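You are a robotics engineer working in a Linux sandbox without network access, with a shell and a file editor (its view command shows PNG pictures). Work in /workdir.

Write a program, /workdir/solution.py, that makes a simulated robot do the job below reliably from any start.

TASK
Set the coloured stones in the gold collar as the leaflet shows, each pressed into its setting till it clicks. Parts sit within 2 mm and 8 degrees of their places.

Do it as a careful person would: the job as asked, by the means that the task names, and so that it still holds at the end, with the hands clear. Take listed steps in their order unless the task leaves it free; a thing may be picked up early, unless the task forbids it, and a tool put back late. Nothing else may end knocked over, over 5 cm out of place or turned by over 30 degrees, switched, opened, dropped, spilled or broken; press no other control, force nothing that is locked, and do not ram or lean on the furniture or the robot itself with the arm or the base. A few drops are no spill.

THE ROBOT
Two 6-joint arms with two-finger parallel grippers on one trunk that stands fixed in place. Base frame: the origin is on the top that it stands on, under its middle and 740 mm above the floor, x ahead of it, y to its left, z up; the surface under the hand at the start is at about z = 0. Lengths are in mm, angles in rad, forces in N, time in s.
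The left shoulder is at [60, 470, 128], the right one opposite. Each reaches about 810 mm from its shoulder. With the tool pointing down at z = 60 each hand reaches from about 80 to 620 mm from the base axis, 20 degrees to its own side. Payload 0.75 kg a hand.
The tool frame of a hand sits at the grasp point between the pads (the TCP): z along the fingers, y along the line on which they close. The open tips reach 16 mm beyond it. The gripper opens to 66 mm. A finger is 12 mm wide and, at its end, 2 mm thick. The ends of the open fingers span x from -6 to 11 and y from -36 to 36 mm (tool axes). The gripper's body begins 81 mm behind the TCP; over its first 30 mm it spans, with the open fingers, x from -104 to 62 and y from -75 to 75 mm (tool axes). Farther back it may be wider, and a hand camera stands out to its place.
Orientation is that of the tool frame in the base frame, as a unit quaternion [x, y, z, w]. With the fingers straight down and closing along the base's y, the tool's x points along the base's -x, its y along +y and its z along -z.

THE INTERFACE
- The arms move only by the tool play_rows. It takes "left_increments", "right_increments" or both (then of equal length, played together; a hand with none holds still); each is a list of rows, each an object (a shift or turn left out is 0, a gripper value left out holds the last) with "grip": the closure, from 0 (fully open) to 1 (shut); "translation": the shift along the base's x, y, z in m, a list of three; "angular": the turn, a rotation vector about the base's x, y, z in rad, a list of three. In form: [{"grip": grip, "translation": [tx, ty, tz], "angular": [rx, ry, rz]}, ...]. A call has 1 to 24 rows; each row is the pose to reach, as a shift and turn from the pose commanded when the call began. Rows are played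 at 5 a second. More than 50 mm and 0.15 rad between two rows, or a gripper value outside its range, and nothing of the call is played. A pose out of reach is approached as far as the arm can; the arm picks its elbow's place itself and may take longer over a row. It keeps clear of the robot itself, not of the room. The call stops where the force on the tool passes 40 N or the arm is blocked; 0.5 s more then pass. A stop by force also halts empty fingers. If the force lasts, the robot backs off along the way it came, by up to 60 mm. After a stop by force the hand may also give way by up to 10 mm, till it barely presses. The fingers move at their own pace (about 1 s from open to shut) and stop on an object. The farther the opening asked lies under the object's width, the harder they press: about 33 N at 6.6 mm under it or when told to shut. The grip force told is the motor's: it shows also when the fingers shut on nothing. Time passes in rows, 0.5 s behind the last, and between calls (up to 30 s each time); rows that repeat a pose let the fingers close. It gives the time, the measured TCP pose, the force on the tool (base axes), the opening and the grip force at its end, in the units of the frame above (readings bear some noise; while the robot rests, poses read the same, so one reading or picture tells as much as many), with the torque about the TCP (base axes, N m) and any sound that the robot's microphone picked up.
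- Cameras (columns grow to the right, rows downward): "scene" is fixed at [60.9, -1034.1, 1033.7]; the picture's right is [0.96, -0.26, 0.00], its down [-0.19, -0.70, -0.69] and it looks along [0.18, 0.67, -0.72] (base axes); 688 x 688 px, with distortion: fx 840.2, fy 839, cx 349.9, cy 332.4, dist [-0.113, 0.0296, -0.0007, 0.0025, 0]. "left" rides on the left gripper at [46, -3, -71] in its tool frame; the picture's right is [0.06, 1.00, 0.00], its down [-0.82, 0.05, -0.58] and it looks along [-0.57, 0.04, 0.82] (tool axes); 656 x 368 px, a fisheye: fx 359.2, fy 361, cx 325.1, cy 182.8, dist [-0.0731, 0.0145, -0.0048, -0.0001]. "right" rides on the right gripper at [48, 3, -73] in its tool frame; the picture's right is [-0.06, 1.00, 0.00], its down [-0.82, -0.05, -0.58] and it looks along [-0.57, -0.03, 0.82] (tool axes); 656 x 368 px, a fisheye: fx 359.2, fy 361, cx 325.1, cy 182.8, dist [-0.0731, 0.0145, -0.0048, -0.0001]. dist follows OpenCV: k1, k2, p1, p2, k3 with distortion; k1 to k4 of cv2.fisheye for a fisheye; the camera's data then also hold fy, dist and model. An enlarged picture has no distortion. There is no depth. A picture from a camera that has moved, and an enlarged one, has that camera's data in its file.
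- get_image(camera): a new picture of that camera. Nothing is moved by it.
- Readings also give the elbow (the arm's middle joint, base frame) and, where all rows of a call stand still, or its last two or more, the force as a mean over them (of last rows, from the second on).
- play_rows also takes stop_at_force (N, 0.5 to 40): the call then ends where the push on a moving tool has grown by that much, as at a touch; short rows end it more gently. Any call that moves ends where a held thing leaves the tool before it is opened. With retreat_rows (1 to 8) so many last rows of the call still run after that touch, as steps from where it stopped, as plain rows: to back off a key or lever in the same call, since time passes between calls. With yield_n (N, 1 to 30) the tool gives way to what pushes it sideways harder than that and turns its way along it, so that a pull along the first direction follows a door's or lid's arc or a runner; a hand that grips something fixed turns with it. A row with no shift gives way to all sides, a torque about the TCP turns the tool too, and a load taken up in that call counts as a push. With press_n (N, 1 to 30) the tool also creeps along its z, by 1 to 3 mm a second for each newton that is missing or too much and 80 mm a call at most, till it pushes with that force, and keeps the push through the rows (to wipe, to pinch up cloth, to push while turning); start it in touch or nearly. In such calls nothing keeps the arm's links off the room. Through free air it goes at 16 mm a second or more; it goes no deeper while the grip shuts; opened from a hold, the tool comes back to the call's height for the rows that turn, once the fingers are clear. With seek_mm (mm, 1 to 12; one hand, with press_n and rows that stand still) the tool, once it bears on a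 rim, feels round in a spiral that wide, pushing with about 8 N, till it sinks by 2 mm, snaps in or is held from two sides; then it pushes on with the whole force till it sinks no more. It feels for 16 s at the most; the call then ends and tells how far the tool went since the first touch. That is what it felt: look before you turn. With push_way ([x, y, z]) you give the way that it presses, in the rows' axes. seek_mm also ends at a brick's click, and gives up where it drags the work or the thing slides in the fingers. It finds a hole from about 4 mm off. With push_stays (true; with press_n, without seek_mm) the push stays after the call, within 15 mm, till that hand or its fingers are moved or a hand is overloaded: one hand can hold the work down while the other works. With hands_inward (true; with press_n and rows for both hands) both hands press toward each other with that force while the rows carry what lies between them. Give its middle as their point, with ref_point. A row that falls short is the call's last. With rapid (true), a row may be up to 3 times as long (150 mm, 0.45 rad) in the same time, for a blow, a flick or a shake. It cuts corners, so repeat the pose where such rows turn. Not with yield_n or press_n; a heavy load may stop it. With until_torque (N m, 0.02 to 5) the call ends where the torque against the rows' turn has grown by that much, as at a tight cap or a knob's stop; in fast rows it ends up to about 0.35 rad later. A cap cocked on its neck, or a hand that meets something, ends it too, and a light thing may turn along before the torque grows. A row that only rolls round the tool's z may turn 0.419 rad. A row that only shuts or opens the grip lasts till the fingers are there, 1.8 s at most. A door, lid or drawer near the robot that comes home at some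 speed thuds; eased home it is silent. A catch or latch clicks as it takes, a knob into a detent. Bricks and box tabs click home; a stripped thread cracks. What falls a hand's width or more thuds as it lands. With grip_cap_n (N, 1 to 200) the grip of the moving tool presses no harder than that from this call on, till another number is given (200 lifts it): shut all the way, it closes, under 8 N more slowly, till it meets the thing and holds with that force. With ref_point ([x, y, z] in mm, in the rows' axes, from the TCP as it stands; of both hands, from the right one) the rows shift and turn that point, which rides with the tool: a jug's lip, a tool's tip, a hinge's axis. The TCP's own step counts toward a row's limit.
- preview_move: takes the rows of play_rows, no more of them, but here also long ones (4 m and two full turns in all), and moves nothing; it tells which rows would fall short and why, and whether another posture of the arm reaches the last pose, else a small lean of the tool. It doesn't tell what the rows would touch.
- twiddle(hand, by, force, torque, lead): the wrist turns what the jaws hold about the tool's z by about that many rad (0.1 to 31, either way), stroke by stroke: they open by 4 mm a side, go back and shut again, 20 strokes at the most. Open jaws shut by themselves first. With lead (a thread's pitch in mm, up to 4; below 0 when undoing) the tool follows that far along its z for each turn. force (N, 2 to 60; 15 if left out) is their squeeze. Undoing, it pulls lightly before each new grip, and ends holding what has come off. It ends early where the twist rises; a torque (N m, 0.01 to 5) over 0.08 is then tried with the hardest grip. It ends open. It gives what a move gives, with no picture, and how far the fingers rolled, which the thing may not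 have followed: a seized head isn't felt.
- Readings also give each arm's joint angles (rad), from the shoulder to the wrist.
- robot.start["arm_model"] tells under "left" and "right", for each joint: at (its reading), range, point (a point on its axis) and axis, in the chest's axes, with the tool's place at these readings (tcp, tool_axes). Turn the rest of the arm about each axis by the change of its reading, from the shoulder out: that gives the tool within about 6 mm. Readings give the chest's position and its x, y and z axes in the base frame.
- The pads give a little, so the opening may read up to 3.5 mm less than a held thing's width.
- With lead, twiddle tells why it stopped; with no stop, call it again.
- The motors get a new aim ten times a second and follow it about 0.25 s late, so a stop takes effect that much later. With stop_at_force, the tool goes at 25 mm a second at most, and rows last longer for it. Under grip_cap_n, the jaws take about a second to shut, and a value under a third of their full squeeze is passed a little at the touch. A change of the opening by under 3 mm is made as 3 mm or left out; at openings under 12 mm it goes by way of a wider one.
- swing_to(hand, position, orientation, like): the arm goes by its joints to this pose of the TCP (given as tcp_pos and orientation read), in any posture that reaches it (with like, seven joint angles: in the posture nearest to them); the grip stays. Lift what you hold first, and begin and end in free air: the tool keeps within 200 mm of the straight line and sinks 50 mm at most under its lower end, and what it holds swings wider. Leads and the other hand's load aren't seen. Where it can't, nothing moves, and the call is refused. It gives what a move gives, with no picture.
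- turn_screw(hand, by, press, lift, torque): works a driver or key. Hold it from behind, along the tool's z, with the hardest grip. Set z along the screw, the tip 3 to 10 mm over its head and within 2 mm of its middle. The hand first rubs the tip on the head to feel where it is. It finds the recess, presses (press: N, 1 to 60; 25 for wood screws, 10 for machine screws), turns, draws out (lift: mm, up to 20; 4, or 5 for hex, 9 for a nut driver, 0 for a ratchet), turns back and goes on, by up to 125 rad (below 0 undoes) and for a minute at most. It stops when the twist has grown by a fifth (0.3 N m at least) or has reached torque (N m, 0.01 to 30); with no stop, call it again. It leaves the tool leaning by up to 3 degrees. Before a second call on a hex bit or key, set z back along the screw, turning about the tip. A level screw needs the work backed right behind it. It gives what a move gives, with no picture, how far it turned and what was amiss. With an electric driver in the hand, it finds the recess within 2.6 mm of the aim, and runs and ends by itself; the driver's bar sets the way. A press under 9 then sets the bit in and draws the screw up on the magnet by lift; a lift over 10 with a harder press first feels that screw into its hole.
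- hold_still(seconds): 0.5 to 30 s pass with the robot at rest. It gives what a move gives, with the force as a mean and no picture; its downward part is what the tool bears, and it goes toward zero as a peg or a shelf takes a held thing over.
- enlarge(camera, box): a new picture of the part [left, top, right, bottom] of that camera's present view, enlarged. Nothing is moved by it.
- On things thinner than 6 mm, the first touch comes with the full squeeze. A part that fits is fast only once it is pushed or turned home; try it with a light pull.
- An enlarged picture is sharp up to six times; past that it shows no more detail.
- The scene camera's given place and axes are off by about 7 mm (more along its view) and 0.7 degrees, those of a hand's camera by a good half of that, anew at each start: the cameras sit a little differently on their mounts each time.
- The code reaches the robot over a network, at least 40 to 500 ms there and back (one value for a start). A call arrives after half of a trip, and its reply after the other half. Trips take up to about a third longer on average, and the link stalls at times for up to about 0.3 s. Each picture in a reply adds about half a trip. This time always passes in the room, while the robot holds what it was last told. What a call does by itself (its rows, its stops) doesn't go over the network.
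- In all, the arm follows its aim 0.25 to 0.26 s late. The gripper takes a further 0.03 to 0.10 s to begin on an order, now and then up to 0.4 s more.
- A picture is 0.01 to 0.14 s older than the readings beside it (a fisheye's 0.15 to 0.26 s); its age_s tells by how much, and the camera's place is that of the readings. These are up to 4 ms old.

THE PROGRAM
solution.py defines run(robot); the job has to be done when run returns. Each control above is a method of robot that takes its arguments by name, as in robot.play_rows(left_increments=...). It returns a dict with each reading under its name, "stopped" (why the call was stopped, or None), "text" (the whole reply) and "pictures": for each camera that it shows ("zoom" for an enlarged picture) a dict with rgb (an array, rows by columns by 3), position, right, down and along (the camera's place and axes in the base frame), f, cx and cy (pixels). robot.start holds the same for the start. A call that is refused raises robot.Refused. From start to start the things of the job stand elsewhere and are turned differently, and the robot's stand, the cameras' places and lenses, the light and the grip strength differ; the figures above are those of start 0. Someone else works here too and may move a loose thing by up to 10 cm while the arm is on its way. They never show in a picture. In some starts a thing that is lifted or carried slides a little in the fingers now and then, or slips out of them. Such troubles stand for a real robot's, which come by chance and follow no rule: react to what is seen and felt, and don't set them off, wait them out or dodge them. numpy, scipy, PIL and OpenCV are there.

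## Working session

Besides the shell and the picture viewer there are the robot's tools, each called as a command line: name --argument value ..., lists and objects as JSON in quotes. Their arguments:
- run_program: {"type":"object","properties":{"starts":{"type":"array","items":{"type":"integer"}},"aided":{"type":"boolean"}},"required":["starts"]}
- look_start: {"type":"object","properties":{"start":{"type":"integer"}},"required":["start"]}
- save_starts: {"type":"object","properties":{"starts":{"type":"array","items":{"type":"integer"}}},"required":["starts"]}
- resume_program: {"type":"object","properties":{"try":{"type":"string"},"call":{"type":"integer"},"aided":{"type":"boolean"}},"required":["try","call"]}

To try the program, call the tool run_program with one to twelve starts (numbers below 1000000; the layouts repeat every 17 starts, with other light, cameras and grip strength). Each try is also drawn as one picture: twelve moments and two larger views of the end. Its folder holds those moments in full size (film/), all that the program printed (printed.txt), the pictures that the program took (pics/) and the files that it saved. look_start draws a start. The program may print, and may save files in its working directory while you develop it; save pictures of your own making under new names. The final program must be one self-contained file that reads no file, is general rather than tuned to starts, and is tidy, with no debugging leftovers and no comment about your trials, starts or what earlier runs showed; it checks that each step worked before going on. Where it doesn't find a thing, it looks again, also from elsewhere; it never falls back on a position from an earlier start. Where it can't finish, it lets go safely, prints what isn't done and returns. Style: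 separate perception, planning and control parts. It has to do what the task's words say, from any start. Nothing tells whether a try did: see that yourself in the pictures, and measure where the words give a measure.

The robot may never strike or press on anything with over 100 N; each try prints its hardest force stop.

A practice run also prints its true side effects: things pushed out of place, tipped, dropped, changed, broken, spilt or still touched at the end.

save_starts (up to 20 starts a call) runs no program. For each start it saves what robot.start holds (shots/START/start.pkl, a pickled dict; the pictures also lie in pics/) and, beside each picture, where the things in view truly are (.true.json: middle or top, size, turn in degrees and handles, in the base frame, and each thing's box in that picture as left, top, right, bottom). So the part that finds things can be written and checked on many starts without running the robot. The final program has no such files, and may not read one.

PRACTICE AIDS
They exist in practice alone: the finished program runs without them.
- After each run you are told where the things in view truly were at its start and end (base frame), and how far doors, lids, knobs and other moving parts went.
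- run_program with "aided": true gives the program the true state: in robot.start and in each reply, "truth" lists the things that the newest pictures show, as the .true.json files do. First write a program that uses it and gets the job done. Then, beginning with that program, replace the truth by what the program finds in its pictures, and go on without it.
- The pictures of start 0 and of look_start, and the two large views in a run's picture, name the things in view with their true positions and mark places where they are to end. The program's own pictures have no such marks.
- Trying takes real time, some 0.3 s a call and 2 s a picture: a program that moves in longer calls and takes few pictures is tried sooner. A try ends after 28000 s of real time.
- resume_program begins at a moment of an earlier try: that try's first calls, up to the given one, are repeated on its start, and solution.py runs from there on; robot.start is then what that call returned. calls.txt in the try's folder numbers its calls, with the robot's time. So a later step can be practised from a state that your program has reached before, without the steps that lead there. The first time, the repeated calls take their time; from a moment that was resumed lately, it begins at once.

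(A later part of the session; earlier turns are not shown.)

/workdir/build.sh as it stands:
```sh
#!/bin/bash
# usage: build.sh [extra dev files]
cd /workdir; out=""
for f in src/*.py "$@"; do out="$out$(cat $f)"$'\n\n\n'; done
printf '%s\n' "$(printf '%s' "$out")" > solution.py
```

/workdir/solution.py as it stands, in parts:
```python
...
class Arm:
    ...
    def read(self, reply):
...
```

```bash
cd /workdir && cat src/g_job.py; cat dev.py; cat drop.py; cat off.py
```

```text
class Jeweller:
    """Does the job. The arm nearer to the collar sets the stones; the other one passes some to it."""

    def __init__(self, robot):
        self.robot = robot
        self.arms = [Arm(robot, "left"), Arm(robot, "right")]
        self.settings = [Setting(colour, shape, radius, np.radians(angle))
                         for colour, shape, radius, angles in LEAFLET for angle in angles]
        self.stones, self.last_seen, self.places = [], [], []
        self.collar = self.setter = self.working = None

    def work(self):
        for arm in sorted(self.arms, key=lambda arm: abs(arm.grip[1, 3])):
            arm.move(plan_parking(arm), Arm.FULL_OPENING)
        self.locate_collar()
        for setting in self.settings:
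            for _ in range(8):
                try:
                    self.fill(setting)
                    break
                except Setback as setback:
                    print(f"{setting}: {setback}")
                    self.recover()

    def fill(self, setting):
        if not setting.filled:
            stone = self.find(setting.kind)
            arm, yaw = self.arm_for(stone.place), yaw_of(self.collar @ setting.local)
            self.pick(arm, stone, yaw)
            while arm is not self.setter or not np.allclose(arm.load.frame[:3, :3], DOWN, atol=0.1):
                stone, arm = self.put_down(arm), self.setter
                self.pick(arm, stone, yaw)
            self.insert(setting)
        if not setting.clicked:
            self.press_home(setting)
        print(f"{setting}: clicked")

    # --- Sharing the bench ---

    def arm_for(self, place):
        if distance(place, self.setter.shoulder) < Arm.REACH - 25:
            return self.setter
        return min(self.arms, key=lambda arm: distance(place, arm.shoulder))

    def use(self, arm):
        """Park the other arm and make this one ready."""
        if self.working not in (None, arm):
            self.park()
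        self.working = arm
        if not arm.calibration.sightings:
            self.calibrate(arm)

    def park(self):
        self.working.rise(CARRY_HEIGHT + 25)
        self.working.move(plan_parking(self.working), Arm.FULL_OPENING)
        self.working = None

    def recover(self):
        """Bring the working hand back to a known state: empty and above the work."""
        arm = self.working
        if arm is None:
            return
        with reported():
            if arm.holds():
                self.put_down(arm)
        if arm.load:
            self.last_seen, opening, arm.load = [arm.grip[:3, 3]], arm.load.width() + 7, None
            with reported():
                arm.set_opening(opening)
        with reported():
            arm.rise(CARRY_HEIGHT + 15)

    # --- Finding the collar ---

    def locate_collar(self):
        for _ in range(3):
            view = View(self.robot.get_image(camera="scene")["pictures"]["scene"])
            rough, score = find_collar(view, (300, 0), 330, np.radians(np.arange(-180, 180, 6)))
            if score > 0.45:
                yaws = yaw_of(rough) + np.radians(np.arange(-5, 6))
                self.collar = find_collar(view, rough[:2, 3], 10, yaws)[0]
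                self.setter = min(self.arms, key=lambda arm: distance(rough[:3, 3], arm.shoulder))
                self.places = search_places(self.collar)
                return
        raise Setback("the collar is not in view")

    def sight_collar(self, arm, view, start, spread, widths, pivot):
        """The collar's frame as this view shows it, or None."""
        hidden = arm.hidden(view)
        standing = [(self.collar @ setting.local, setting.shape) for setting in self.settings if setting.filled]
        if arm.load:
            standing.append((arm.grip @ arm.load.frame, arm.load.shape))
        cover_stones(hidden, view, standing)
        empty = [setting for setting in self.settings if not setting.filled]
        fit = fit_collar(view, start, spread, widths, hidden, empty, pivot)
        return fit.frame if fit.share >= 0.5 and fit.matched >= 50 else None

    def sight_setting(self, setting, learn=True):
        """A setting's frame as the setter's camera shows it now; its calibration may learn from that."""
        arm, view, seat = self.setter, self.setter.look(), self.collar @ setting.local
        collar = self.sight_collar(arm, view, self.collar, [2, 2, 2, 0.01, 0.01, 0.01], (12, 8, 4, 3, 2),
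                                   setting.local[:3, 3])
        if collar is None:
            return seat
        seen = inverse(view.camera) @ collar @ setting.local
        if learn:
            arm.calibration.add(arm.joints, seen, seat)
        return arm.calibration.camera(arm.joints) @ seen

    def calibrate(self, arm):
        """Learn where the arm's fingers and camera truly are by looking at the collar from several sides."""
        bib, yaw = transform(self.collar, BIB_MIDDLE), yaw_of(self.collar)
        ahead = yaw if arm is self.setter else np.arctan2(*(bib - arm.shoulder)[1::-1])
        brightest = 0
        for height, turn in ((120, 0), (90, 1), (90, -1), (70, 0.5), (140, -0.5), (100, 1.5), (100, -1.5)):
            grip = plan_view(arm, self.collar, bib, height, ahead + turn)
            if grip is None or len(arm.calibration.sightings) >= 3:
                continue
            arm.move(grip, Arm.FULL_OPENING)
            view = arm.look()
            fingers = copy(view)
            fingers.rgb = brightest = np.maximum(brightest, view.rgb)
            fit = fit_fingers(fingers, arm.grip, arm.opening)
            if fit.share > 0.7:
                arm.calibration.grip_in_camera = inverse(view.camera) @ fit.frame
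            rough, _ = find_collar(view, self.collar[:2, 3], 56, yaw + np.radians(np.arange(-10, 11, 2)), 0.8)
            for start in (rough, self.collar):
                spread, widths = [10, 10, 10, 0.06, 0.06, 0.06], (20, 14, 8, 4, 3, 2)
                collar = self.sight_collar(arm, view, start, spread, widths, BIB_MIDDLE)
                if collar is not None:
                    arm.calibration.add(arm.joints, inverse(view.camera) @ collar @ pose(BIB_MIDDLE),
                                        self.collar @ pose(BIB_MIDDLE))
                    break
        if not arm.calibration.sightings:
            raise Setback(f"the {arm.side} camera does not make out the collar")

    # --- Finding stones ---

    def find(self, kind):
        """A loose stone of this kind, searching the bench if none is known."""
        for _ in range(len(self.last_seen) + len(self.places)):
            if any(stone.kind == kind for stone in self.stones):
                break
            if self.last_seen:
                self.survey(self.last_seen.pop())
            else:
                self.places.append(self.places.pop(0))
                self.survey(self.places[-1])
        if not any(stone.kind == kind for stone in self.stones):
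            raise Setback("no such stone was found")
        return min((stone for stone in self.stones if stone.kind == kind),
                   key=lambda stone: distance(stone.place, self.setter.shoulder))

    def loose_patches(self, view, middle, radius):
        """The patches near middle that are not stones in their settings."""
        seats = [transform(self.collar @ setting.local, [0, 0, 0]) for setting in self.settings if setting.filled]
        return [(colour, place) for colour, place in stone_patches(view, self.collar, middle, radius + 15)
                if distance(place, middle) < radius and all(distance(place, seat) > 10 for seat in seats)]

    def note(self, stone):
        self.stones = [known for known in self.stones if distance(known.place, stone.place) > 12] + [stone]

    def survey(self, middle):
        """Look over the bench round middle and note the stones there."""
        arm = min(self.arms, key=lambda arm: distance(middle, arm.shoulder))
        self.use(arm)
        grip = plan_view(arm, self.collar, middle, 180, yaw_of(self.collar))
        if grip is None:
            return
        arm.rise(CARRY_HEIGHT + 15)
        arm.move(grip, Arm.FULL_OPENING)
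        places = [place for _, place in self.loose_patches(arm.look(), middle, 170)]
        while places:
            group = [place for place in places if distance(place, places[0]) < 130]
            places = [place for place in places if distance(place, places[0]) >= 130]
            view = arm.look(np.vstack([around(place, 22) for place in group]))
            hidden = arm.hidden(view)
            for colour, place in self.loose_patches(view, middle, 170):
                stone = recognise(view, colour, place, hidden)
                if stone:
                    self.note(stone)

    def sight_stone(self, arm, stone, radius):
        """The stone as the hand's camera shows it now, and the obstacles round it."""
        view = arm.look(around(stone.place, radius))
        hidden = arm.hidden(view)
        places = [place for colour, place in self.loose_patches(view, stone.place, radius) if colour == stone.colour]
        for place in sorted(places, key=lambda place: distance(place, stone.place)):
            seen = recognise(view, stone.colour, place, hidden)
            if seen and seen.kind == stone.kind:
                return seen, obstacles_around(view, seen, hidden)
        raise Setback("the stone is not where it was")

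    # --- Handling stones ---

    def pick(self, arm, stone, best_yaw):
        """Take a stone, looking at it again from above and from close by."""
        self.use(arm)
        self.stones.remove(stone)
        self.last_seen = [stone.place]
        lean = 0.0 if arm is self.setter else PASSING_LEAN
        grasp = plan_grasp(arm, self.collar, stone, np.zeros((0, 3)), best_yaw, lean)
        arm.rise(CARRY_HEIGHT + 10)
        arm.move(backed(grasp.grip, CARRY_HEIGHT + 15 - grasp.grip[2, 3]), Arm.FULL_OPENING)
        stone, obstacles = self.sight_stone(arm, stone, 50)
        grasp = plan_grasp(arm, self.collar, stone, obstacles, yaw_of(grasp.grip), lean)
        if abs(wrap(yaw_of(grasp.grip) - yaw_of(arm.grip))) > 0.3:
            arm.move(backed(grasp.grip, CARRY_HEIGHT + 5 - grasp.grip[2, 3]), grasp.opening)
        arm.move(backed(grasp.grip, 16), grasp.opening)
        stone, _ = self.sight_stone(arm, stone, 20)
        self.take(arm, stone, grasp.hold)
        self.last_seen = []

    def take(self, arm, stone, hold):
        """From just above a stone, lower the open fingers round it and shut them."""
        frame = stone.frame_like(arm.grip @ hold)
        grip = frame @ inverse(hold)
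        for _ in range(5):
            arm.approach(grip, 8)
            arm.lower(arm.grip[2, 3] - grip[2, 3] - 0.3)
            if abs(arm.grip[2, 3] - grip[2, 3]) < 1.2:
                break
        if arm.grip[2, 3] > grip[2, 3] + 1.5:
            raise Setback("the fingers did not get down beside the stone")
        arm.set_opening(0)
        middle = transform(inverse(arm.grip), stone.place) * [1, 0, 1]
        pitch = rotation_vector(arm.grip[:3, :3].T @ grip[:3, :3])[1]
        held = pose(middle, rotation([0, pitch, 0]) @ hold[:3, :3]) @ pose([0, 0, -STONE_HEIGHT / 2])
        arm.load = Stone(stone.colour, stone.shape, held)
        if not arm.holds():
            raise Setback("the fingers did not close on the stone")

    def carry(self, arm, frame):
        """Take the held stone, just clear of everything, to above this frame."""
        arm.rise(CARRY_HEIGHT + GRIP_HEIGHT)
        arm.move(raised(frame, CARRY_HEIGHT - frame[2, 3]) @ inverse(arm.load.frame))
        if not arm.holds():
            raise Setback("the stone slipped out of the fingers")

    def let_go(self, arm):
        """Open the fingers just clear of the held stone and lift them; gives the stone as it was left."""
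        stone = Stone(arm.load.colour, arm.load.shape, arm.grip @ arm.load.frame)
        arm.set_opening(arm.load.width() + 6)
        arm.load = None
        arm.rise(arm.grip[2, 3] + 22)
        return stone

    def put_down(self, arm):
        """Set the held stone down on the board, and give it as it lies there."""
        frame = plan_rest(arm, self.collar, self.stones)
        self.carry(arm, frame)
        arm.move(raised(frame, 5) @ inverse(arm.load.frame))
        arm.lower((arm.grip @ arm.load.frame)[2, 3] - BOARD_TOP + 3)
        stone = self.let_go(arm)
        self.note(stone)
        return stone

    def measure_load(self, arm):
        """See how the stone sits between the fingers."""
        expected = Stone(arm.load.colour, arm.load.shape, arm.grip @ arm.load.frame)
        view = arm.look(around(expected.place, 19))
        frame = fit_held_stone(view, expected, arm.hidden(view))
        if frame is None:
            raise Setback("the stone does not sit well in the fingers")
        arm.load.frame = inverse(arm.grip) @ frame

    def insert(self, setting):
        """Lower the held stone into its setting and let go of it."""
        arm, seat = self.setter, self.collar @ setting.local
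        arm.clicked = False
        for _ in range(2):
            self.carry(arm, seat @ pose([setting.radius - 38, 0, 0]))
            self.measure_load(arm)
            self.carry(arm, seat)
            aim = pose([*NUDGES[setting.misses % len(NUDGES)], BEZEL_HEIGHT])
            arm.approach(self.sight_setting(setting) @ aim, 3.5, arm.load.frame)
            rim = self.sight_setting(setting) @ aim
            arm.line_up(rim[:3, 3], arm.load.frame, 0.35)
            arm.lower((arm.grip @ arm.load.frame)[2, 3] - rim[2, 3] + 6)
            grip = inverse(self.sight_setting(setting, learn=False)) @ arm.grip
            foot = (grip @ arm.load.frame)[:3, 3]
            if foot[2] > BEZEL_HEIGHT + 4:
                self.put_down(arm)
                self.lift_out(setting)
                raise Setback("a stone already lay in the setting")
            sunk = foot[2] < BEZEL_HEIGHT - 1.7 or grip[2, 3] < BEZEL_HEIGHT + 1.4
            if arm.clicked or (sunk and np.hypot(*foot[:2]) < 1.2):
                setting.filled, setting.clicked = True, arm.clicked
                self.let_go(arm)
                return
            setting.misses += 1
            print(f"{setting}: the stone met the bezel's rim")
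        raise Setback("the stone does not go into its setting")

    def go_over(self, setting, opening):
        """Bring the setter's empty fingers over a setting, and give the setting's frame."""
        arm, seat = self.setter, self.collar @ setting.local
        self.use(arm)
        if distance(arm.grip[:3, 3], seat[:3, 3]) > 10:
            arm.rise(CARRY_HEIGHT + 10)
            arm.move(down_pose(transform(seat, [0, 0, 30]), yaw_of(seat)))
        arm.set_opening(opening)
        return self.sight_setting(setting)

    def press_home(self, setting):
        """Press on the stone with the shut fingers till it clicks."""
        arm = self.setter
        seat = self.go_over(setting, 0)
        top = down_pose(transform(seat, [0, 0, STONE_HEIGHT + 2]), yaw_of(seat))
        arm.clicked = False
        for _ in range(3):
            arm.approach(top, 4)
            arm.lower(arm.grip[2, 3] - top[2, 3] + 6)
            if not arm.clicked and arm.grip[2, 3] < top[2, 3] - 3.5:
                setting.filled, self.last_seen = False, [top[:3, 3]]
                raise Setback("the stone is not in its setting")
            with reported():
                arm.press(36)
            setting.clicked = arm.clicked
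            arm.rise(CARRY_HEIGHT + 10)
            if setting.clicked:
                return
        self.lift_out(setting)
        raise Setback("no click was heard")

    def lift_out(self, setting):
        """Take a stone that lies loose in a setting and put it on the board."""
        seat = self.go_over(setting, 2 * setting.shape.half_width + 9)
        setting.filled, self.last_seen = False, [seat[:3, 3]]
        self.take(self.setter, Stone(setting.colour, setting.shape, raised(seat, 1.5)),
                  pose([0, 0, GRIP_HEIGHT], DOWN))
        self.put_down(self.setter)

    def finish(self):
        """Let go, take the hands away and tell what is left undone."""
        self.recover()
        if self.working:
            with reported():
                self.park()
        undone = [str(setting) for setting in self.settings if not setting.clicked]
        print("Not done: " + "; ".join(undone) if undone else "All stones are set and have clicked.")


def run(robot):
    jeweller = Jeweller(robot)
    with reported():
        jeweller.work()
    jeweller.finish()
import pickle,time,sys,traceback
np.set_printoptions(suppress=True,linewidth=200,precision=2)
LOG=[];MOVES=[];OUT=open('dev.txt','w');T0=time.time()
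DEG=np.r_[1,1,1,57.3,57.3,57.3]
_print=print
def dev(*a): _print(*a,file=OUT,flush=True)
def print(*a):
    dev('>>',*a)
    if not str(a[0]).endswith('clicked'): _print(*a)
class Spy:
    def __init__(s,robot): s._r=robot;s.start=robot.start;s.Refused=robot.Refused;s.last=None;s.n=0
    def __getattr__(s,n):
        f=getattr(s._r,n)
        def g(**k):
            r=f(**k);s.last=r;s.n+=1
            odd=[l for l in r['text'].split('\n') if not l.startswith(('left_','right_','chest','time','truth','every row','stops so far','right joints','left joints')) and n not in('enlarge','get_image')]
            if odd: dev('   TEXT',s.n,[o[:300] for o in odd])
            return r
        return g
def wrapm(cls,name,after):
    f=getattr(cls,name)
    def g(self,*a,**k):
        r=f(self,*a,**k);after(self,r,*a,**k);return r
    setattr(cls,name,g)
def _look(self,v,points=None):
    r=self.robot.last;tag=sys._getframe(2).f_code.co_name;tag=tag if tag!='sight_setting' else ('sits' if not sys._getframe(2).f_locals['learn'] else sys._getframe(4).f_code.co_name);pic=dict(list(r['pictures'].values())[0]);pic['rgb']=cv2.imencode('.png',np.asarray(pic['rgb']))[1]
    LOG.append(dict(tag=tag,call=self.robot.n,side=self.side,pic=pic,camera=v.camera,joints=self.joints,opening=self.opening,truth=r.get('truth'),grip=self.grip,load=copy(self.load) and (self.load.colour,self.load.shape.name,self.load.frame.copy()),collar=JOB.collar,filled=[x.filled for x in JOB.settings]))
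    dev(f' [{len(LOG)-1}] call {self.robot.n} {self.side} {tag}',truth_of(self) if tag not in('survey','calibrate') else '')
wrapm(Arm,'look',_look)
def _mv(self,r,goal,*a,**k):
    d=difference(self.grip,goal);MOVES.append((self.side,self.joints,self.posture(goal),self.lag.values,d,sys._getframe(2).f_code.co_name))
    if np.linalg.norm(d[:3])>4: dev('  move off',d*DEG,sys._getframe(2).f_code.co_name)
wrapm(Arm,'move',_mv)
def truth_of(arm):
    T=[t for t in arm.robot.last.get('truth') or [] if t['name'].endswith('stone')]
    t=min(T,key=lambda t:np.linalg.norm(t['centre']-arm.grip[:3,3]),default=None)
    return t and (t['name'],t['centre'],t['yaw'],t['tilt'])
def _lower(self,r,depth):
    f=self.grip@self.load.frame if self.load else self.grip
    near=min((JOB.collar@x.local for x in JOB.settings),key=lambda s:distance(s[:3,3],f[:3,3]))
    dev('  lowered',round(depth,1),transform(inverse(near),f[:3,3]),self.push,sys._getframe(2).f_code.co_name)
wrapm(Arm,'lower',_lower)
def _lu(self,r,target,offset,tolerance=0):
    f,j=self.forward(self.joints,offset);way=j[:3,1]/j[2,1];dev('  lined',target-f[:3,3]-way*(target[2]-f[2,3]),'call',self.robot.n)
wrapm(Arm,'line_up',_lu)
def _play(self,r,*a,**k):
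    if sys._getframe(2).f_code.co_name=='press': dev('    push',round(self.push),round(self.grip[2,3],1),self.clicked)
wrapm(Arm,'play',_play)
LEARN=[]
wrapm(Lag,'learn',lambda s,r,*a:LEARN.append((float(np.sign(s.kinematics.points[1][1])),)+a))
def _ss(self,r,setting,learn=True):
    if not learn: dev('  SITS',setting.shape.name,transform(inverse(r),(self.setter.grip@self.setter.load.frame)[:3,3]),'gripz',self.setter.load.frame[2,3].round(1))
wrapm(Jeweller,'sight_setting',_ss)
def wrapf(name,after):
    f=globals()[name]
    def g(*a,**k):
        r=f(*a,**k);after(r,*a,**k);return r
    globals()[name]=g
wrapf('fit_collar',lambda r,v,st,sp,w,h,e,piv:dev('  collar',difference(r.frame@pose(piv),JOB.collar@pose(piv))*DEG,r.matched,round(r.share,2)))
wrapf('fit_fingers',lambda r,v,g,o:dev('  fingers',(inverse(g)@r.frame)[:3,3],round(r.share,2)))
wrapf('recognise',lambda r,v,c,p,h:dev('  rec',c,p.round(),r and (r.shape.name,r.frame[:3,3].round(1),round(np.degrees(yaw_of(r.frame))),round(r.misfit,2))) if r or c!='white' else None)
wrapf('fit_held_stone',lambda r,v,st,h:dev('  load',r is not None and ((inverse(st.frame)@r)[:3,3],np.degrees(rotation_vector((inverse(st.frame)@r)[:3,:3])))))
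wrapm(Jeweller,'take',lambda s,r,arm,*a:dev('  picked',arm.load,arm.load.frame[:3,3],arm.opening,'call',s.robot.n))
def run(robot):
    global JOB
    robot=Spy(robot);JOB=Jeweller(robot)
    try:
        try: JOB.work()
        except Setback as e: print(e)
        JOB.finish()
    finally:
        pickle.dump((LOG,MOVES),open('log.pkl','wb'));pickle.dump(LEARN,open('learn.pkl','wb'));dev('real',round(time.time()-T0),'cpu',round(time.process_time()))
# drop experiment: pick stones, let them fall at random places, report how they land
def run(robot):
    global JOB
    robot=Spy(robot);J=JOB=Jeweller(robot);rng=np.random.default_rng(int(abs(robot.start['right_tcp_pos'][0])*10))
    try:
        for arm in sorted(J.arms,key=lambda arm:abs(arm.grip[1,3])): arm.move(plan_parking(arm),66)
        J.locate_collar();arm=J.setter;J.survey(J.places[0])
        for stone in list(J.stones):
            for rep in range(1):
                J.pick(arm,stone,0);arm.rise(CARRY_HEIGHT+GRIP_HEIGHT)
                a=rng.uniform(-1.2,1.2);goal=transform(J.collar,collar_point(rng.uniform(66,112),np.float64(a)));goal[2]=47
                way=unit(goal[:2]-arm.grip[:2,3]);yaw=yaw_of(arm.grip)
                arm.move(down_pose([*(goal[:2]-50*way),47],yaw));w=arm.load.width()
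                rows=arm.rows
                def r2(aims,opening=None):
                    R=rows(aims,opening);R['right_increments'][1]['grip']=1-(w+8)/66;return R
                arm.rows=r2;arm.load=None;arm.move(down_pose([*(goal[:2]+50*way),47],yaw));del arm.rows
                arm.rise(90);arm.move(down_pose([goal[0]-20,goal[1],90],0),66);v=arm.look(around([*goal[:2],27],50))
                _print(stone,goal.round(),[(t['name'],t['centre'],t['tilt']) for t in robot.last['truth'] if t['name']==str(stone) and distance(t['centre'],goal)<90])
        for p,y in(((230,-110),0),((230,-30),0),((260,-70),-1)):
            arm.move(plan_view(arm,J.collar,np.array([*p,21.]),110,y),66);arm.look();arm.look(around([*p,25],70))
    finally: pickle.dump((LOG,MOVES),open('log.pkl','wb'))
exec(open('/workdir/solution.py').read())
import pickle,time,glob,sys
from PIL import Image
np.set_printoptions(suppress=True,linewidth=200,precision=2)
SH={x.name:x for x in(ROUND,SQUARE,OVAL)}
def load(run): return pickle.load(open(glob.glob(f'/workdir/runs/{run}*')[0]+'/log.pkl','rb'))
def V(l):
    p=dict(l['pic']);p['rgb']=cv2.imdecode(p['rgb'],1);v=View(p);v.camera=l['camera'];return v
def hid(v,l): return finger_mask(v,l['grip'],l['opening'])
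def overlay(v,frame,shape,tint=None,size=330,crop=True):
    tc=inverse(v.camera)@frame;pts,px,n=silhouette(v,tc,shape);im=v.rgb.clip(0,255).astype(np.uint8).copy()
    c=px.mean(0);r=max(np.abs(px-c).max()*1.4,20);k=size/(2*r)
    im=cv2.warpAffine(im,np.array([[k,0,size/2-k*c[0]],[0,k,size/2-k*c[1]]]),(size,size),flags=cv2.INTER_CUBIC)
    res=np.zeros(len(px))
    if tint is not None:
        fo,cl=falling_edges(tint,px,n,max(2.5,.5*v.focal[0]/tc[2,3]),.5);res=((fo-px)*n).sum(1)
    for a,b,e in zip(px,n,res):
        a=(a-c)*k+size/2;cv2.line(im,tuple(a.round().astype(int)),tuple((a+b*e*k*8).round().astype(int)),(255,255,0),1)
    return im
def save(ims,cols=4):
    ims=ims+[ims[0]*0]*(-len(ims)%cols);Image.fromarray(np.vstack([np.hstack(ims[i:i+cols]) for i in range(0,len(ims),cols)])).save('/workdir/tmp/m.png')
def load(run): return pickle.load(open([g for g in sorted(glob.glob(f'/workdir/runs/{run}*'),key=len)][0]+'/log.pkl','rb'))
def world_shift(L):
    """estimated world minus true world, from seated stones at the end"""
    T=[t for t in L[-1]['truth'] if t['name'].endswith('stone') and t['centre'][2]==27]
    S=[Setting(c,sh,r,np.radians(a)) for c,sh,r,an in LEAFLET for a in an];d=[]
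    for l in L[::-1][:30]:
      for t in l['truth']:
        if t['name'].endswith('stone') and t['centre'][2]==27:
            c=[(l['collar']@s.local)[:3,3]+[0,0,6]-t['centre'] for s in S if t['name']==f'{s.colour} {s.shape.name} stone']
            d.append(min(c,key=np.linalg.norm))
    return np.median(d,axis=0)
```

```bash
cd /workdir && mkdir -p bak/src_05 && cp src/*.py bak/src_05/ && ./build.sh dev.py && python -c "import ast;ast.parse(open('solution.py').read())"
```

```text
(no output)
```

run_program --starts '[0,16,2,3]' --aided true

```text
start 0: the program ran to its end; ended at 1259 s after 734 calls; force stops 0; side effects: none; picture: runs/022_start0/film.png
truly, at the start (base frame, mm): white round stone middle [321.0, -398.0, 10.0], turned -91.0 degrees; green square stone middle [153.0, 143.0, 10.0], turned 80.0 degrees; yellow round stone middle [211.0, 133.0, 10.0], turned 17.0 degrees; red square stone middle [342.0, -441.0, 10.0], turned -58.0 degrees; yellow round stone middle [264.0, -388.0, 10.0], turned -22.0 degrees; green square stone middle [140.0, 66.0, 10.0], turned 75.0 degrees; white round stone middle [308.0, -474.0, 10.0], turned 62.0 degrees; blue oval stone middle [197.0, 56.0, 10.0], turned 52.0 degrees; teal oval stone middle [231.0, 90.0, 10.0], turned -29.0 degrees; red oval stone middle [175.0, 100.0, 10.0], turned -11.0 degrees; red oval stone middle [230.0, -421.0, 10.0], turned 22.0 degrees; teal oval stone middle [119.0, 110.0, 10.0], turned -89.0 degrees; blue oval stone middle [250.0, -464.0, 10.0], turned 0.0 degrees; leaflet middle [554.0, 560.0, 133.0], turned -90.0 degrees; stone tray middle [286.0, -431.0, 6.0], turned -100.0 degrees; white ladybird earring middle [409.0, 347.0, 5.0], turned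 -48.0 degrees
truly, at the end (base frame, mm): white round stone middle [284.0, -101.0, 27.0], turned -91.0 degrees; green square stone middle [261.0, -118.0, 27.0], turned 45.0 degrees; yellow round stone middle [245.0, -142.0, 27.0], turned 13.0 degrees; red square stone middle [240.0, -170.0, 27.0], turned 180.0 degrees; yellow round stone middle [245.0, -198.0, 27.0], turned -22.0 degrees; green square stone middle [261.0, -222.0, 27.0], turned 44.0 degrees; white round stone middle [284.0, -239.0, 27.0], turned 59.0 degrees; blue oval stone middle [255.0, -85.0, 27.0], turned 36.0 degrees; teal oval stone middle [228.0, -227.0, 27.0], turned -58.0 degrees; red oval stone middle [213.0, -150.0, 27.0], turned -102.0 degrees; red oval stone middle [213.0, -190.0, 27.0], turned 103.0 degrees; teal oval stone middle [228.0, -113.0, 27.0], turned -124.0 degrees; blue oval stone middle [255.0, -255.0, 27.0], turned -37.0 degrees; stone tray middle [286.0, -431.0, 6.0], turned -100.0 degrees; drying card middle [275.0, 560.0, 6.0], turned -90.0 degrees; red ladybird earring middle [344.0, 346.0, 5.0], turned -132.0 degrees
teal oval stone at +33 degrees: the stone is not where it was
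teal oval stone at +33 degrees: the stone is not where it was
All stones are set and have clicked.

start 16: the program ran to its end; ended at 1365 s after 836 calls; force stops 0; side effects: none; picture: runs/022_start16/film.png
truly, at the start (base frame, mm): white round stone middle [281.0, -303.0, 10.0], turned -81.0 degrees; green square stone middle [202.0, 249.0, 10.0], turned 91.0 degrees; yellow round stone middle [260.0, 251.0, 10.0], turned 29.0 degrees; red square stone middle [309.0, -342.0, 10.0], turned -48.0 degrees; yellow round stone middle [223.0, -303.0, 10.0], turned -12.0 degrees; green square stone middle [204.0, 171.0, 10.0], turned 87.0 degrees; white round stone middle [281.0, -381.0, 10.0], turned 72.0 degrees; blue oval stone middle [262.0, 173.0, 10.0], turned 63.0 degrees; teal oval stone middle [289.0, 212.0, 10.0], turned -18.0 degrees; red oval stone middle [232.0, 211.0, 10.0], turned 0.0 degrees; red oval stone middle [195.0, -342.0, 10.0], turned 32.0 degrees; teal oval stone middle [175.0, 209.0, 10.0], turned -78.0 degrees; blue oval stone middle [223.0, -381.0, 10.0], turned 10.0 degrees; white ladybird earring middle [409.0, 447.0, 5.0], turned -48.0 degrees; red ladybird earring middle [344.0, 446.0, 5.0], turned -132.0 degrees; green ladybird earring middle [412.0, 373.0, 5.0], turned -109.0 degrees
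truly, at the end (base frame, mm): white round stone middle [284.0, -1.0, 27.0], turned -81.0 degrees; green square stone middle [261.0, -18.0, 27.0], turned 136.0 degrees; yellow round stone middle [245.0, -42.0, 27.0], turned 30.0 degrees; red square stone middle [240.0, -70.0, 27.0], turned -90.0 degrees; yellow round stone middle [245.0, -98.0, 27.0], turned -10.0 degrees; green square stone middle [261.0, -122.0, 27.0], turned 44.0 degrees; white round stone middle [284.0, -139.0, 27.0], turned 72.0 degrees; blue oval stone middle [255.0, 15.0, 27.0], turned 35.0 degrees; teal oval stone middle [228.0, -13.0, 27.0], turned -128.0 degrees; red oval stone middle [213.0, -50.0, 27.0], turned 79.0 degrees; red oval stone middle [213.0, -90.0, 27.0], turned 100.0 degrees; teal oval stone middle [228.0, -127.0, 27.0], turned -53.0 degrees; blue oval stone middle [255.0, -155.0, 27.0], turned -34.0 degrees; red ladybird earring middle [344.0, 446.0, 5.0], turned -132.0 degrees; red ladybird earring middle [271.0, 449.0, 5.0], turned -129.0 degrees; white ladybird earring middle [338.0, 379.0, 5.0], turned -102.0 degrees
All stones are set and have clicked.

start 2: the program ran to its end; ended at 1445 s after 812 calls; force stops 0; side effects: none; picture: runs/022_start2/film.png
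truly, at the start (base frame, mm): white round stone middle [338.0, -325.0, 10.0], turned -94.0 degrees; green square stone middle [259.0, 216.0, 10.0], turned 121.0 degrees; yellow round stone middle [309.0, 246.0, 10.0], turned 58.0 degrees; red square stone middle [357.0, -369.0, 10.0], turned -60.0 degrees; yellow round stone middle [282.0, -312.0, 10.0], turned -24.0 degrees; green square stone middle [299.0, 149.0, 10.0], turned 116.0 degrees; white round stone middle [321.0, -401.0, 10.0], turned 59.0 degrees; blue oval stone middle [348.0, 178.0, 10.0], turned 93.0 degrees; teal oval stone middle [353.0, 226.0, 10.0], turned 11.0 degrees; red oval stone middle [304.0, 197.0, 10.0], turned 29.0 degrees; red oval stone middle [246.0, -344.0, 10.0], turned 19.0 degrees; teal oval stone middle [255.0, 168.0, 10.0], turned -48.0 degrees; blue oval stone middle [265.0, -388.0, 10.0], turned -3.0 degrees; white ladybird earring middle [409.0, 447.0, 5.0], turned -48.0 degrees; red ladybird earring middle [344.0, 446.0, 5.0], turned -132.0 degrees; green ladybird earring middle [412.0, 373.0, 5.0], turned -109.0 degrees
truly, at the end (base frame, mm): white round stone middle [284.0, -2.0, 27.0], turned -78.0 degrees; green square stone middle [261.0, -18.0, 27.0], turned 136.0 degrees; yellow round stone middle [245.0, -42.0, 27.0], turned 56.0 degrees; red square stone middle [240.0, -70.0, 27.0], turned -180.0 degrees; yellow round stone middle [245.0, -98.0, 27.0], turned -25.0 degrees; green square stone middle [261.0, -122.0, 27.0], turned 134.0 degrees; white round stone middle [284.0, -139.0, 27.0], turned 58.0 degrees; blue oval stone middle [255.0, 15.0, 27.0], turned 33.0 degrees; teal oval stone middle [228.0, -13.0, 27.0], turned 57.0 degrees; red oval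 stone middle [213.0, -50.0, 27.0], turned 79.0 degrees; red oval stone middle [213.0, -90.0, 27.0], turned 101.0 degrees; teal oval stone middle [228.0, -127.0, 27.0], turned -55.0 degrees; blue oval stone middle [255.0, -155.0, 27.0], turned -35.0 degrees; red ladybird earring middle [271.0, 449.0, 5.0], turned -129.0 degrees; red ladybird earring middle [274.0, 376.0, 5.0], turned -67.0 degrees; green ladybird earring middle [207.0, 451.0, 5.0], turned -127.0 degrees
red oval stone at +11 degrees: the stone is not where it was
red oval stone at +11 degrees: the fingers did not get down beside the stone
All stones are set and have clicked.

start 3: the program ran to its end; ended at 1315 s after 822 calls; force stops 0; side effects: none; picture: runs/022_start3/film.png
truly, at the start (base frame, mm): white round stone middle [301.0, -368.0, 10.0], turned -76.0 degrees; green square stone middle [214.0, 180.0, 10.0], turned 92.0 degrees; yellow round stone middle [272.0, 182.0, 10.0], turned 30.0 degrees; red square stone middle [333.0, -405.0, 10.0], turned -42.0 degrees; yellow round stone middle [244.0, -374.0, 10.0], turned -6.0 degrees; green square stone middle [217.0, 102.0, 10.0], turned 88.0 degrees; white round stone middle [309.0, -446.0, 10.0], turned 77.0 degrees; blue oval stone middle [275.0, 104.0, 10.0], turned 64.0 degrees; teal oval stone middle [302.0, 145.0, 10.0], turned -17.0 degrees; red oval stone middle [245.0, 142.0, 10.0], turned 1.0 degrees; red oval stone middle [219.0, -415.0, 10.0], turned 37.0 degrees; teal oval stone middle [188.0, 140.0, 10.0], turned -77.0 degrees; blue oval stone middle [251.0, -451.0, 10.0], turned 15.0 degrees; stone tray middle [276.0, -410.0, 6.0], turned -85.0 degrees; leaflet middle [554.0, 610.0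, 133.0], turned -90.0 degrees; white ladybird earring middle [409.0, 397.0, 5.0], turned -48.0 degrees
truly, at the end (base frame, mm): white round stone middle [284.0, -51.0, 27.0], turned -76.0 degrees; green square stone middle [261.0, -68.0, 27.0], turned 136.0 degrees; yellow round stone middle [245.0, -92.0, 27.0], turned 30.0 degrees; red square stone middle [240.0, -120.0, 27.0], turned 89.0 degrees; yellow round stone middle [245.0, -148.0, 27.0], turned -6.0 degrees; green square stone middle [261.0, -172.0, 27.0], turned 45.0 degrees; white round stone middle [284.0, -189.0, 27.0], turned 77.0 degrees; blue oval stone middle [255.0, -35.0, 27.0], turned 34.0 degrees; teal oval stone middle [228.0, -63.0, 27.0], turned -124.0 degrees; red oval stone middle [213.0, -140.0, 27.0], turned -77.0 degrees; red oval stone middle [213.0, -100.0, 27.0], turned 79.0 degrees; teal oval stone middle [228.0, -177.0, 27.0], turned -58.0 degrees; blue oval stone middle [255.0, -205.0, 27.0], turned -39.0 degrees; stone tray middle [276.0, -410.0, 6.0], turned -85.0 degrees; red ladybird earring middle [344.0, 396.0, 5.0], turned -132.0 degrees; red ladybird earring middle [271.0, 399.0, 5.0], turned -129.0 degrees
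red oval stone at -11 degrees: the right arm was stopped: out of reach
All stones are set and have clicked.
```

```bash
cd /workdir && ls runs | tail -8 && for s in 0 2 3; do echo == $s; grep -n -B25 -A8 -E "^>> .*(not where|did not get|stopped)" runs/022_start$s/dev.txt | cut -c1-220 | head -90; done
```

```text
020_start15
020_start5
021_start4
021_start5
022_start0
022_start16
022_start2
022_start3
== 0
387-  picked teal oval stone [ 0.33 -0.    5.22] 16.4 call 520
388- [92] call 523 right measure_load ('teal oval stone', [281.0, -191.0, 48.0], -57.0, 2)
389-  load (array([-0.96, -0.34, -0.57]), array([-0.14, -0.22,  0.67]))
390- [93] call 525 right insert ('teal oval stone', [227.0, -226.0, 48.0], -58.0, 1)
391-  collar [ 0.09  0.01  0.31 -0.17  0.06  0.06] 210 0.85
392-  lined [ 0.61 -0.2   0.  ] call 529
393- [94] call 530 right insert ('teal oval stone', [228.0, -226.0, 36.0], -57.0, 1)
394-  collar [-0.17  0.03  0.05 -0.04  0.01  0.06] 189 0.9
395-  lined [ 0.28 -0.    0.  ] call 537
396-  lowered 10.9 [0.28 0.19 1.21] 6.2 insert
397- [95] call 539 right sits ('teal oval stone', [227.0, -227.0, 28.0], -58.0, 1)
398-  collar [-0.05  0.45  0.08 -0.01 -0.03 -0.  ] 177 0.92
399-  SITS oval [-0.41 -0.22  1.29] gripz 5.7
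400- [96] call 543 right go_over ('teal oval stone', [228.0, -227.0, 28.0], -58.0, 0)
401-  collar [ 0.12  0.09  0.03 -0.03 -0.09  0.07] 205 0.77
402-  lined [0.07 0.05 0.  ] call 547
403-  lowered 10.3 [-0.09  0.94 13.88] 14.5 press_home
404-   TEXT 549 ['heard: snap']
405-    push 15 33.7 True
406-    push 15 33.6 True
407->> teal oval stone at -33 degrees: clicked
408-  move off [1.73 5.97 0.71 1.23 0.16 0.08] park
409- [97] call 556 left sight_stone ('teal oval stone', [119.0, 110.0, 10.0], -89.0, 0)
410-  rec teal [108.  98.  10.] ('oval', array([108.9,  98.1,   4.1]), 3, 0.02)
411- [98] call 559 left sight_stone ('red oval stone', [175.0, 100.0, 10.0], -11.0, 0)
412:>> teal oval stone at +33 degrees: the stone is not where it was
413- [99] call 563 left sight_stone ('red oval stone', [175.0, 100.0, 10.0], -11.0, 0)
414:>> teal oval stone at +33 degrees: the stone is not where it was
415- [100] call 566 left survey 
416- [101] call 567 left survey 
417-  rec red [161.  88.  10.] ('oval', array([162.2,  88.5,   0.4]), 81, 0.0)
418-  rec teal [163. 131.  10.] ('oval', array([164.2, 132.2,  -1.3]), 9, 0.02)
419- [102] call 568 left survey 
420- [103] call 571 left sight_stone ('teal oval stone', [179.0, 142.0, 10.0], -84.0, 0)
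421-  rec teal [167. 132.  10.] ('oval', array([167.9, 132.2,   3.8]), 9, 0.0)
422- [104] call 574 left sight_stone ('teal oval stone', [179.0, 142.0, 10.0], -84.0, 0)
== 2
453-  lined [-0.75 -0.27  0.  ] call 669
454-  lowered 7.9 [-161.14 -101.04  -12.48] 2.9 take
455-  picked red oval stone [ 0.32 -0.    4.17] 16.3 call 671
456- [102] call 674 right measure_load ('red oval stone', [280.0, -79.0, 47.0], 108.0, 1)
457-  load (array([1.52, 0.38, 0.03]), array([-0.03, -0.06,  7.26]))
458- [103] call 676 right insert ('red oval stone', [214.0, -90.0, 47.0], 101.0, 1)
459-  collar [-0.28 -0.09 -0.13 -0.    0.11 -0.01] 241 0.92
460-  lined [ 0.32 -0.32  0.  ] call 679
461- [104] call 680 right insert ('red oval stone', [212.0, -89.0, 34.0], 101.0, 1)
462-  collar [ 0.21 -0.04 -0.1   0.02  0.2  -0.02] 235 0.99
463-  lined [-0.12 -0.27  0.  ] call 684
464-  lowered 9.6 [-0.15  0.3   1.27] 5.3 insert
465- [105] call 686 right sits ('red oval stone', [212.0, -90.0, 28.0], 101.0, 0)
466-  collar [ 0.12 -0.12 -0.37 -0.02  0.13 -0.04] 229 0.99
467-  SITS oval [-0.21  0.12  1.6 ] gripz 4.1
468- [106] call 690 right go_over ('red oval stone', [213.0, -90.0, 28.0], 101.0, 0)
469-  collar [ 0.04 -0.17 -0.25  0.01  0.14 -0.02] 225 0.97
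470-  lined [ 0.1  -0.14  0.  ] call 692
471-  lowered 9.8 [ 0.06  0.21 13.72] 11.6 press_home
472-    push 13 34.5 False
473-   TEXT 695 ['heard: snap']
474-    push 19 33.7 True
475-    push 8 33.8 True
476->> red oval stone at -11 degrees: clicked
477- [107] call 702 left sight_stone ('red oval stone', [363.0, 194.0, 10.0], 27.0, 0)
478:>> red oval stone at +11 degrees: the stone is not where it was
479- [108] call 705 left survey 
480- [109] call 706 left survey 
481-  rec red [366. 193.  10.] ('oval', array([369.2, 192.5,   2.5]), 118, 0.0)
482- [110] call 707 left survey 
483- [111] call 710 left sight_stone ('red oval stone', [363.0, 194.0, 10.0], 27.0, 0)
484-  rec red [368. 193.  10.] ('oval', array([367.9, 193.8,   6.9]), 117, 0.02)
485- [112] call 713 left sight_stone ('red oval stone', [363.0, 194.0, 10.0], 27.0, 0)
486-  rec red [369. 193.  10.] ('oval', array([368.1, 194.3,   7.3]), 117, 0.16)
487-  lined [-0.18 -0.11  0.  ] call 717
488-  lowered 7.9 [-85.97 192.62  -9.26] 1.4 take
489-  picked red oval stone [0.53 0.   4.04] 16.3 call 719
490-  move off [ 2.46  3.19 -0.82  0.06 -0.14  0.07] carry
491-  lowered 8.9 [-45.61  25.1   -2.1 ] 7.2 put_down
492- [113] call 733 right sight_stone ('red oval stone', [201.0, 32.0, 24.0], 27.0, 0)
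493-  rec red [206.  29.  24.] ('oval', array([205.6,  28.8,  18.1]), 117, 0.0)
494-  move off [-1.66 -3.8  -1.43 -1.13  0.56  0.16] pick
495- [114] call 736 right sight_stone ('red oval stone', [201.0, 32.0, 24.0], 27.0, 0)
496-  rec red [206.  29.  24.] ('oval', array([206. ,  28.9,  18.5]), 117, 0.0)
497-  lined [0.08 0.48 0.  ] call 742
498-  lowered 9.8 [-47.3   22.35   0.83] 1.9 take
499-  lined [0.29 0.26 0.  ] call 746
500-  lowered 9.8 [-46.9   22.03   1.12] 2.3 take
501-  move off [-2.89 -1.64 -2.55 -0.8   0.49 -0.4 ] approach
502-  lined [-0.04  0.12  0.  ] call 751
503-  lowered 6.5 [-46.47  22.56   3.84] 3.2 take
504-  lined [0.06 0.36 0.  ] call 755
505-  lowered 8.2 [-45.94  20.74   0.76] -0.5 take
506-  lined [ 0.4  -0.05  0.  ] call 760
507-  lowered 8.2 [-46.99  22.48   4.41] 3.1 take
508:>> red oval stone at +11 degrees: the fingers did not get down beside the stone
509-  move off [ 3.73 -1.68 -0.55  0.78 -0.51  0.06] survey
510- [115] call 768 left survey 
511- [116] call 769 left survey 
512-  rec red [204.  29.  24.] ('oval', array([205. ,  29.5,  14.7]), 118, 0.0)
513-  move off [-3.79 -1.84 -0.43 -0.44  0.08  0.24] pick
514- [117] call 774 right sight_stone ('red oval stone', [201.0, 32.0, 24.0], 27.0, 0)
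515-  rec red [206.  29.  24.] ('oval', array([206.,  29.,  18.]), 117, 0.0)
516- [118] call 777 right sight_stone ('red oval stone', [201.0, 32.0, 24.0], 27.0, 0)
== 3
402- [95] call 638 right insert ('teal oval stone', [226.0, -65.0, 48.0], -123.0, 1)
403-  collar [ 0.1   0.2   0.3   0.04  0.08 -0.21] 211 0.86
404-  lined [0.19 0.63 0.  ] call 641
405- [96] call 642 right insert ('teal oval stone', [227.0, -63.0, 35.0], -123.0, 1)
406-  collar [-0.23  0.12  0.27  0.07  0.14  0.06] 178 0.86
407-  lined [-0.15  0.17  0.  ] call 649
408-  lowered 11.0 [ 0.43 -0.07  1.14] 7.5 insert
409- [97] call 651 right sits ('teal oval stone', [228.0, -64.0, 28.0], -123.0, 0)
410-  collar [-0.36  0.25  0.24  0.06  0.17  0.07] 171 0.88
411-  SITS oval [ 0.21 -0.44  1.11] gripz 5.2
412- [98] call 655 right go_over ('teal oval stone', [228.0, -64.0, 28.0], -124.0, 0)
413-  collar [ 0.03 -0.24  0.26  0.1   0.22  0.03] 191 0.77
414-  lined [-0.53  0.24  0.  ] call 659
415-  lowered 11.2 [-0.2  -0.28 13.92] 9.8 press_home
416-    push 13 34.8 False
417-    push 16 34.7 False
418-   TEXT 663 ['heard: snap']
419-    push 24 33.6 True
420-    push 8 33.7 True
421->> teal oval stone at +33 degrees: clicked
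422- [99] call 668 right sight_stone ('red oval stone', [219.0, -415.0, 10.0], 37.0, 0)
423-  rec red [ 217. -413.   10.] ('oval', array([ 217.2, -412.9,    3.7]), 128, 0.0)
424-   TEXT 669 ["right hand would fall short: row 6 (row 6: the arm would meet the robot's body; short by 40.0 mm and 0.017 rad; no clear posture reaches the last pose from here; it does with the tool turned by [-0.14, 
425-   TEXT 670 ['right hand would fall short: row 5, 6 (row 5: joint 6 at its end (1 is at the shoulder); short by 2.0 mm and 1.344 rad; no clear posture reaches the last pose from here; it does with the tool turned by 
426-   TEXT 672 ["right hand out of reach, approached as far as the arm can: row 7 (row 7: the arm would meet the robot's body; short by 0.0 mm and 0.105 rad)"]
427:>> red oval stone at -11 degrees: the right arm was stopped: out of reach
428-  move off [-2.47 -1.4  -3.62 -0.04  0.67  0.14] rise
429-  move off [-3.25 -1.37 -2.64 -0.02  0.89  0.04] rise
430-  move off [-2.02  4.9  -1.6   0.41 -0.9   0.61] park
431- [100] call 678 left sight_stone ('red oval stone', [245.0, 142.0, 10.0], 1.0, 0)
432-  rec red [235. 145.  10.] ('oval', array([235.2, 146.6,   2.9]), 92, 0.03)
433-  move off [-1.65  2.75 -2.55  1.62  0.6   0.14] pick
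434- [101] call 681 left sight_stone ('red oval stone', [245.0, 142.0, 10.0], 1.0, 0)
435-  rec red [235. 145.  10.] ('oval', array([235.1, 146. ,   3. ]), 92, 0.11)
```

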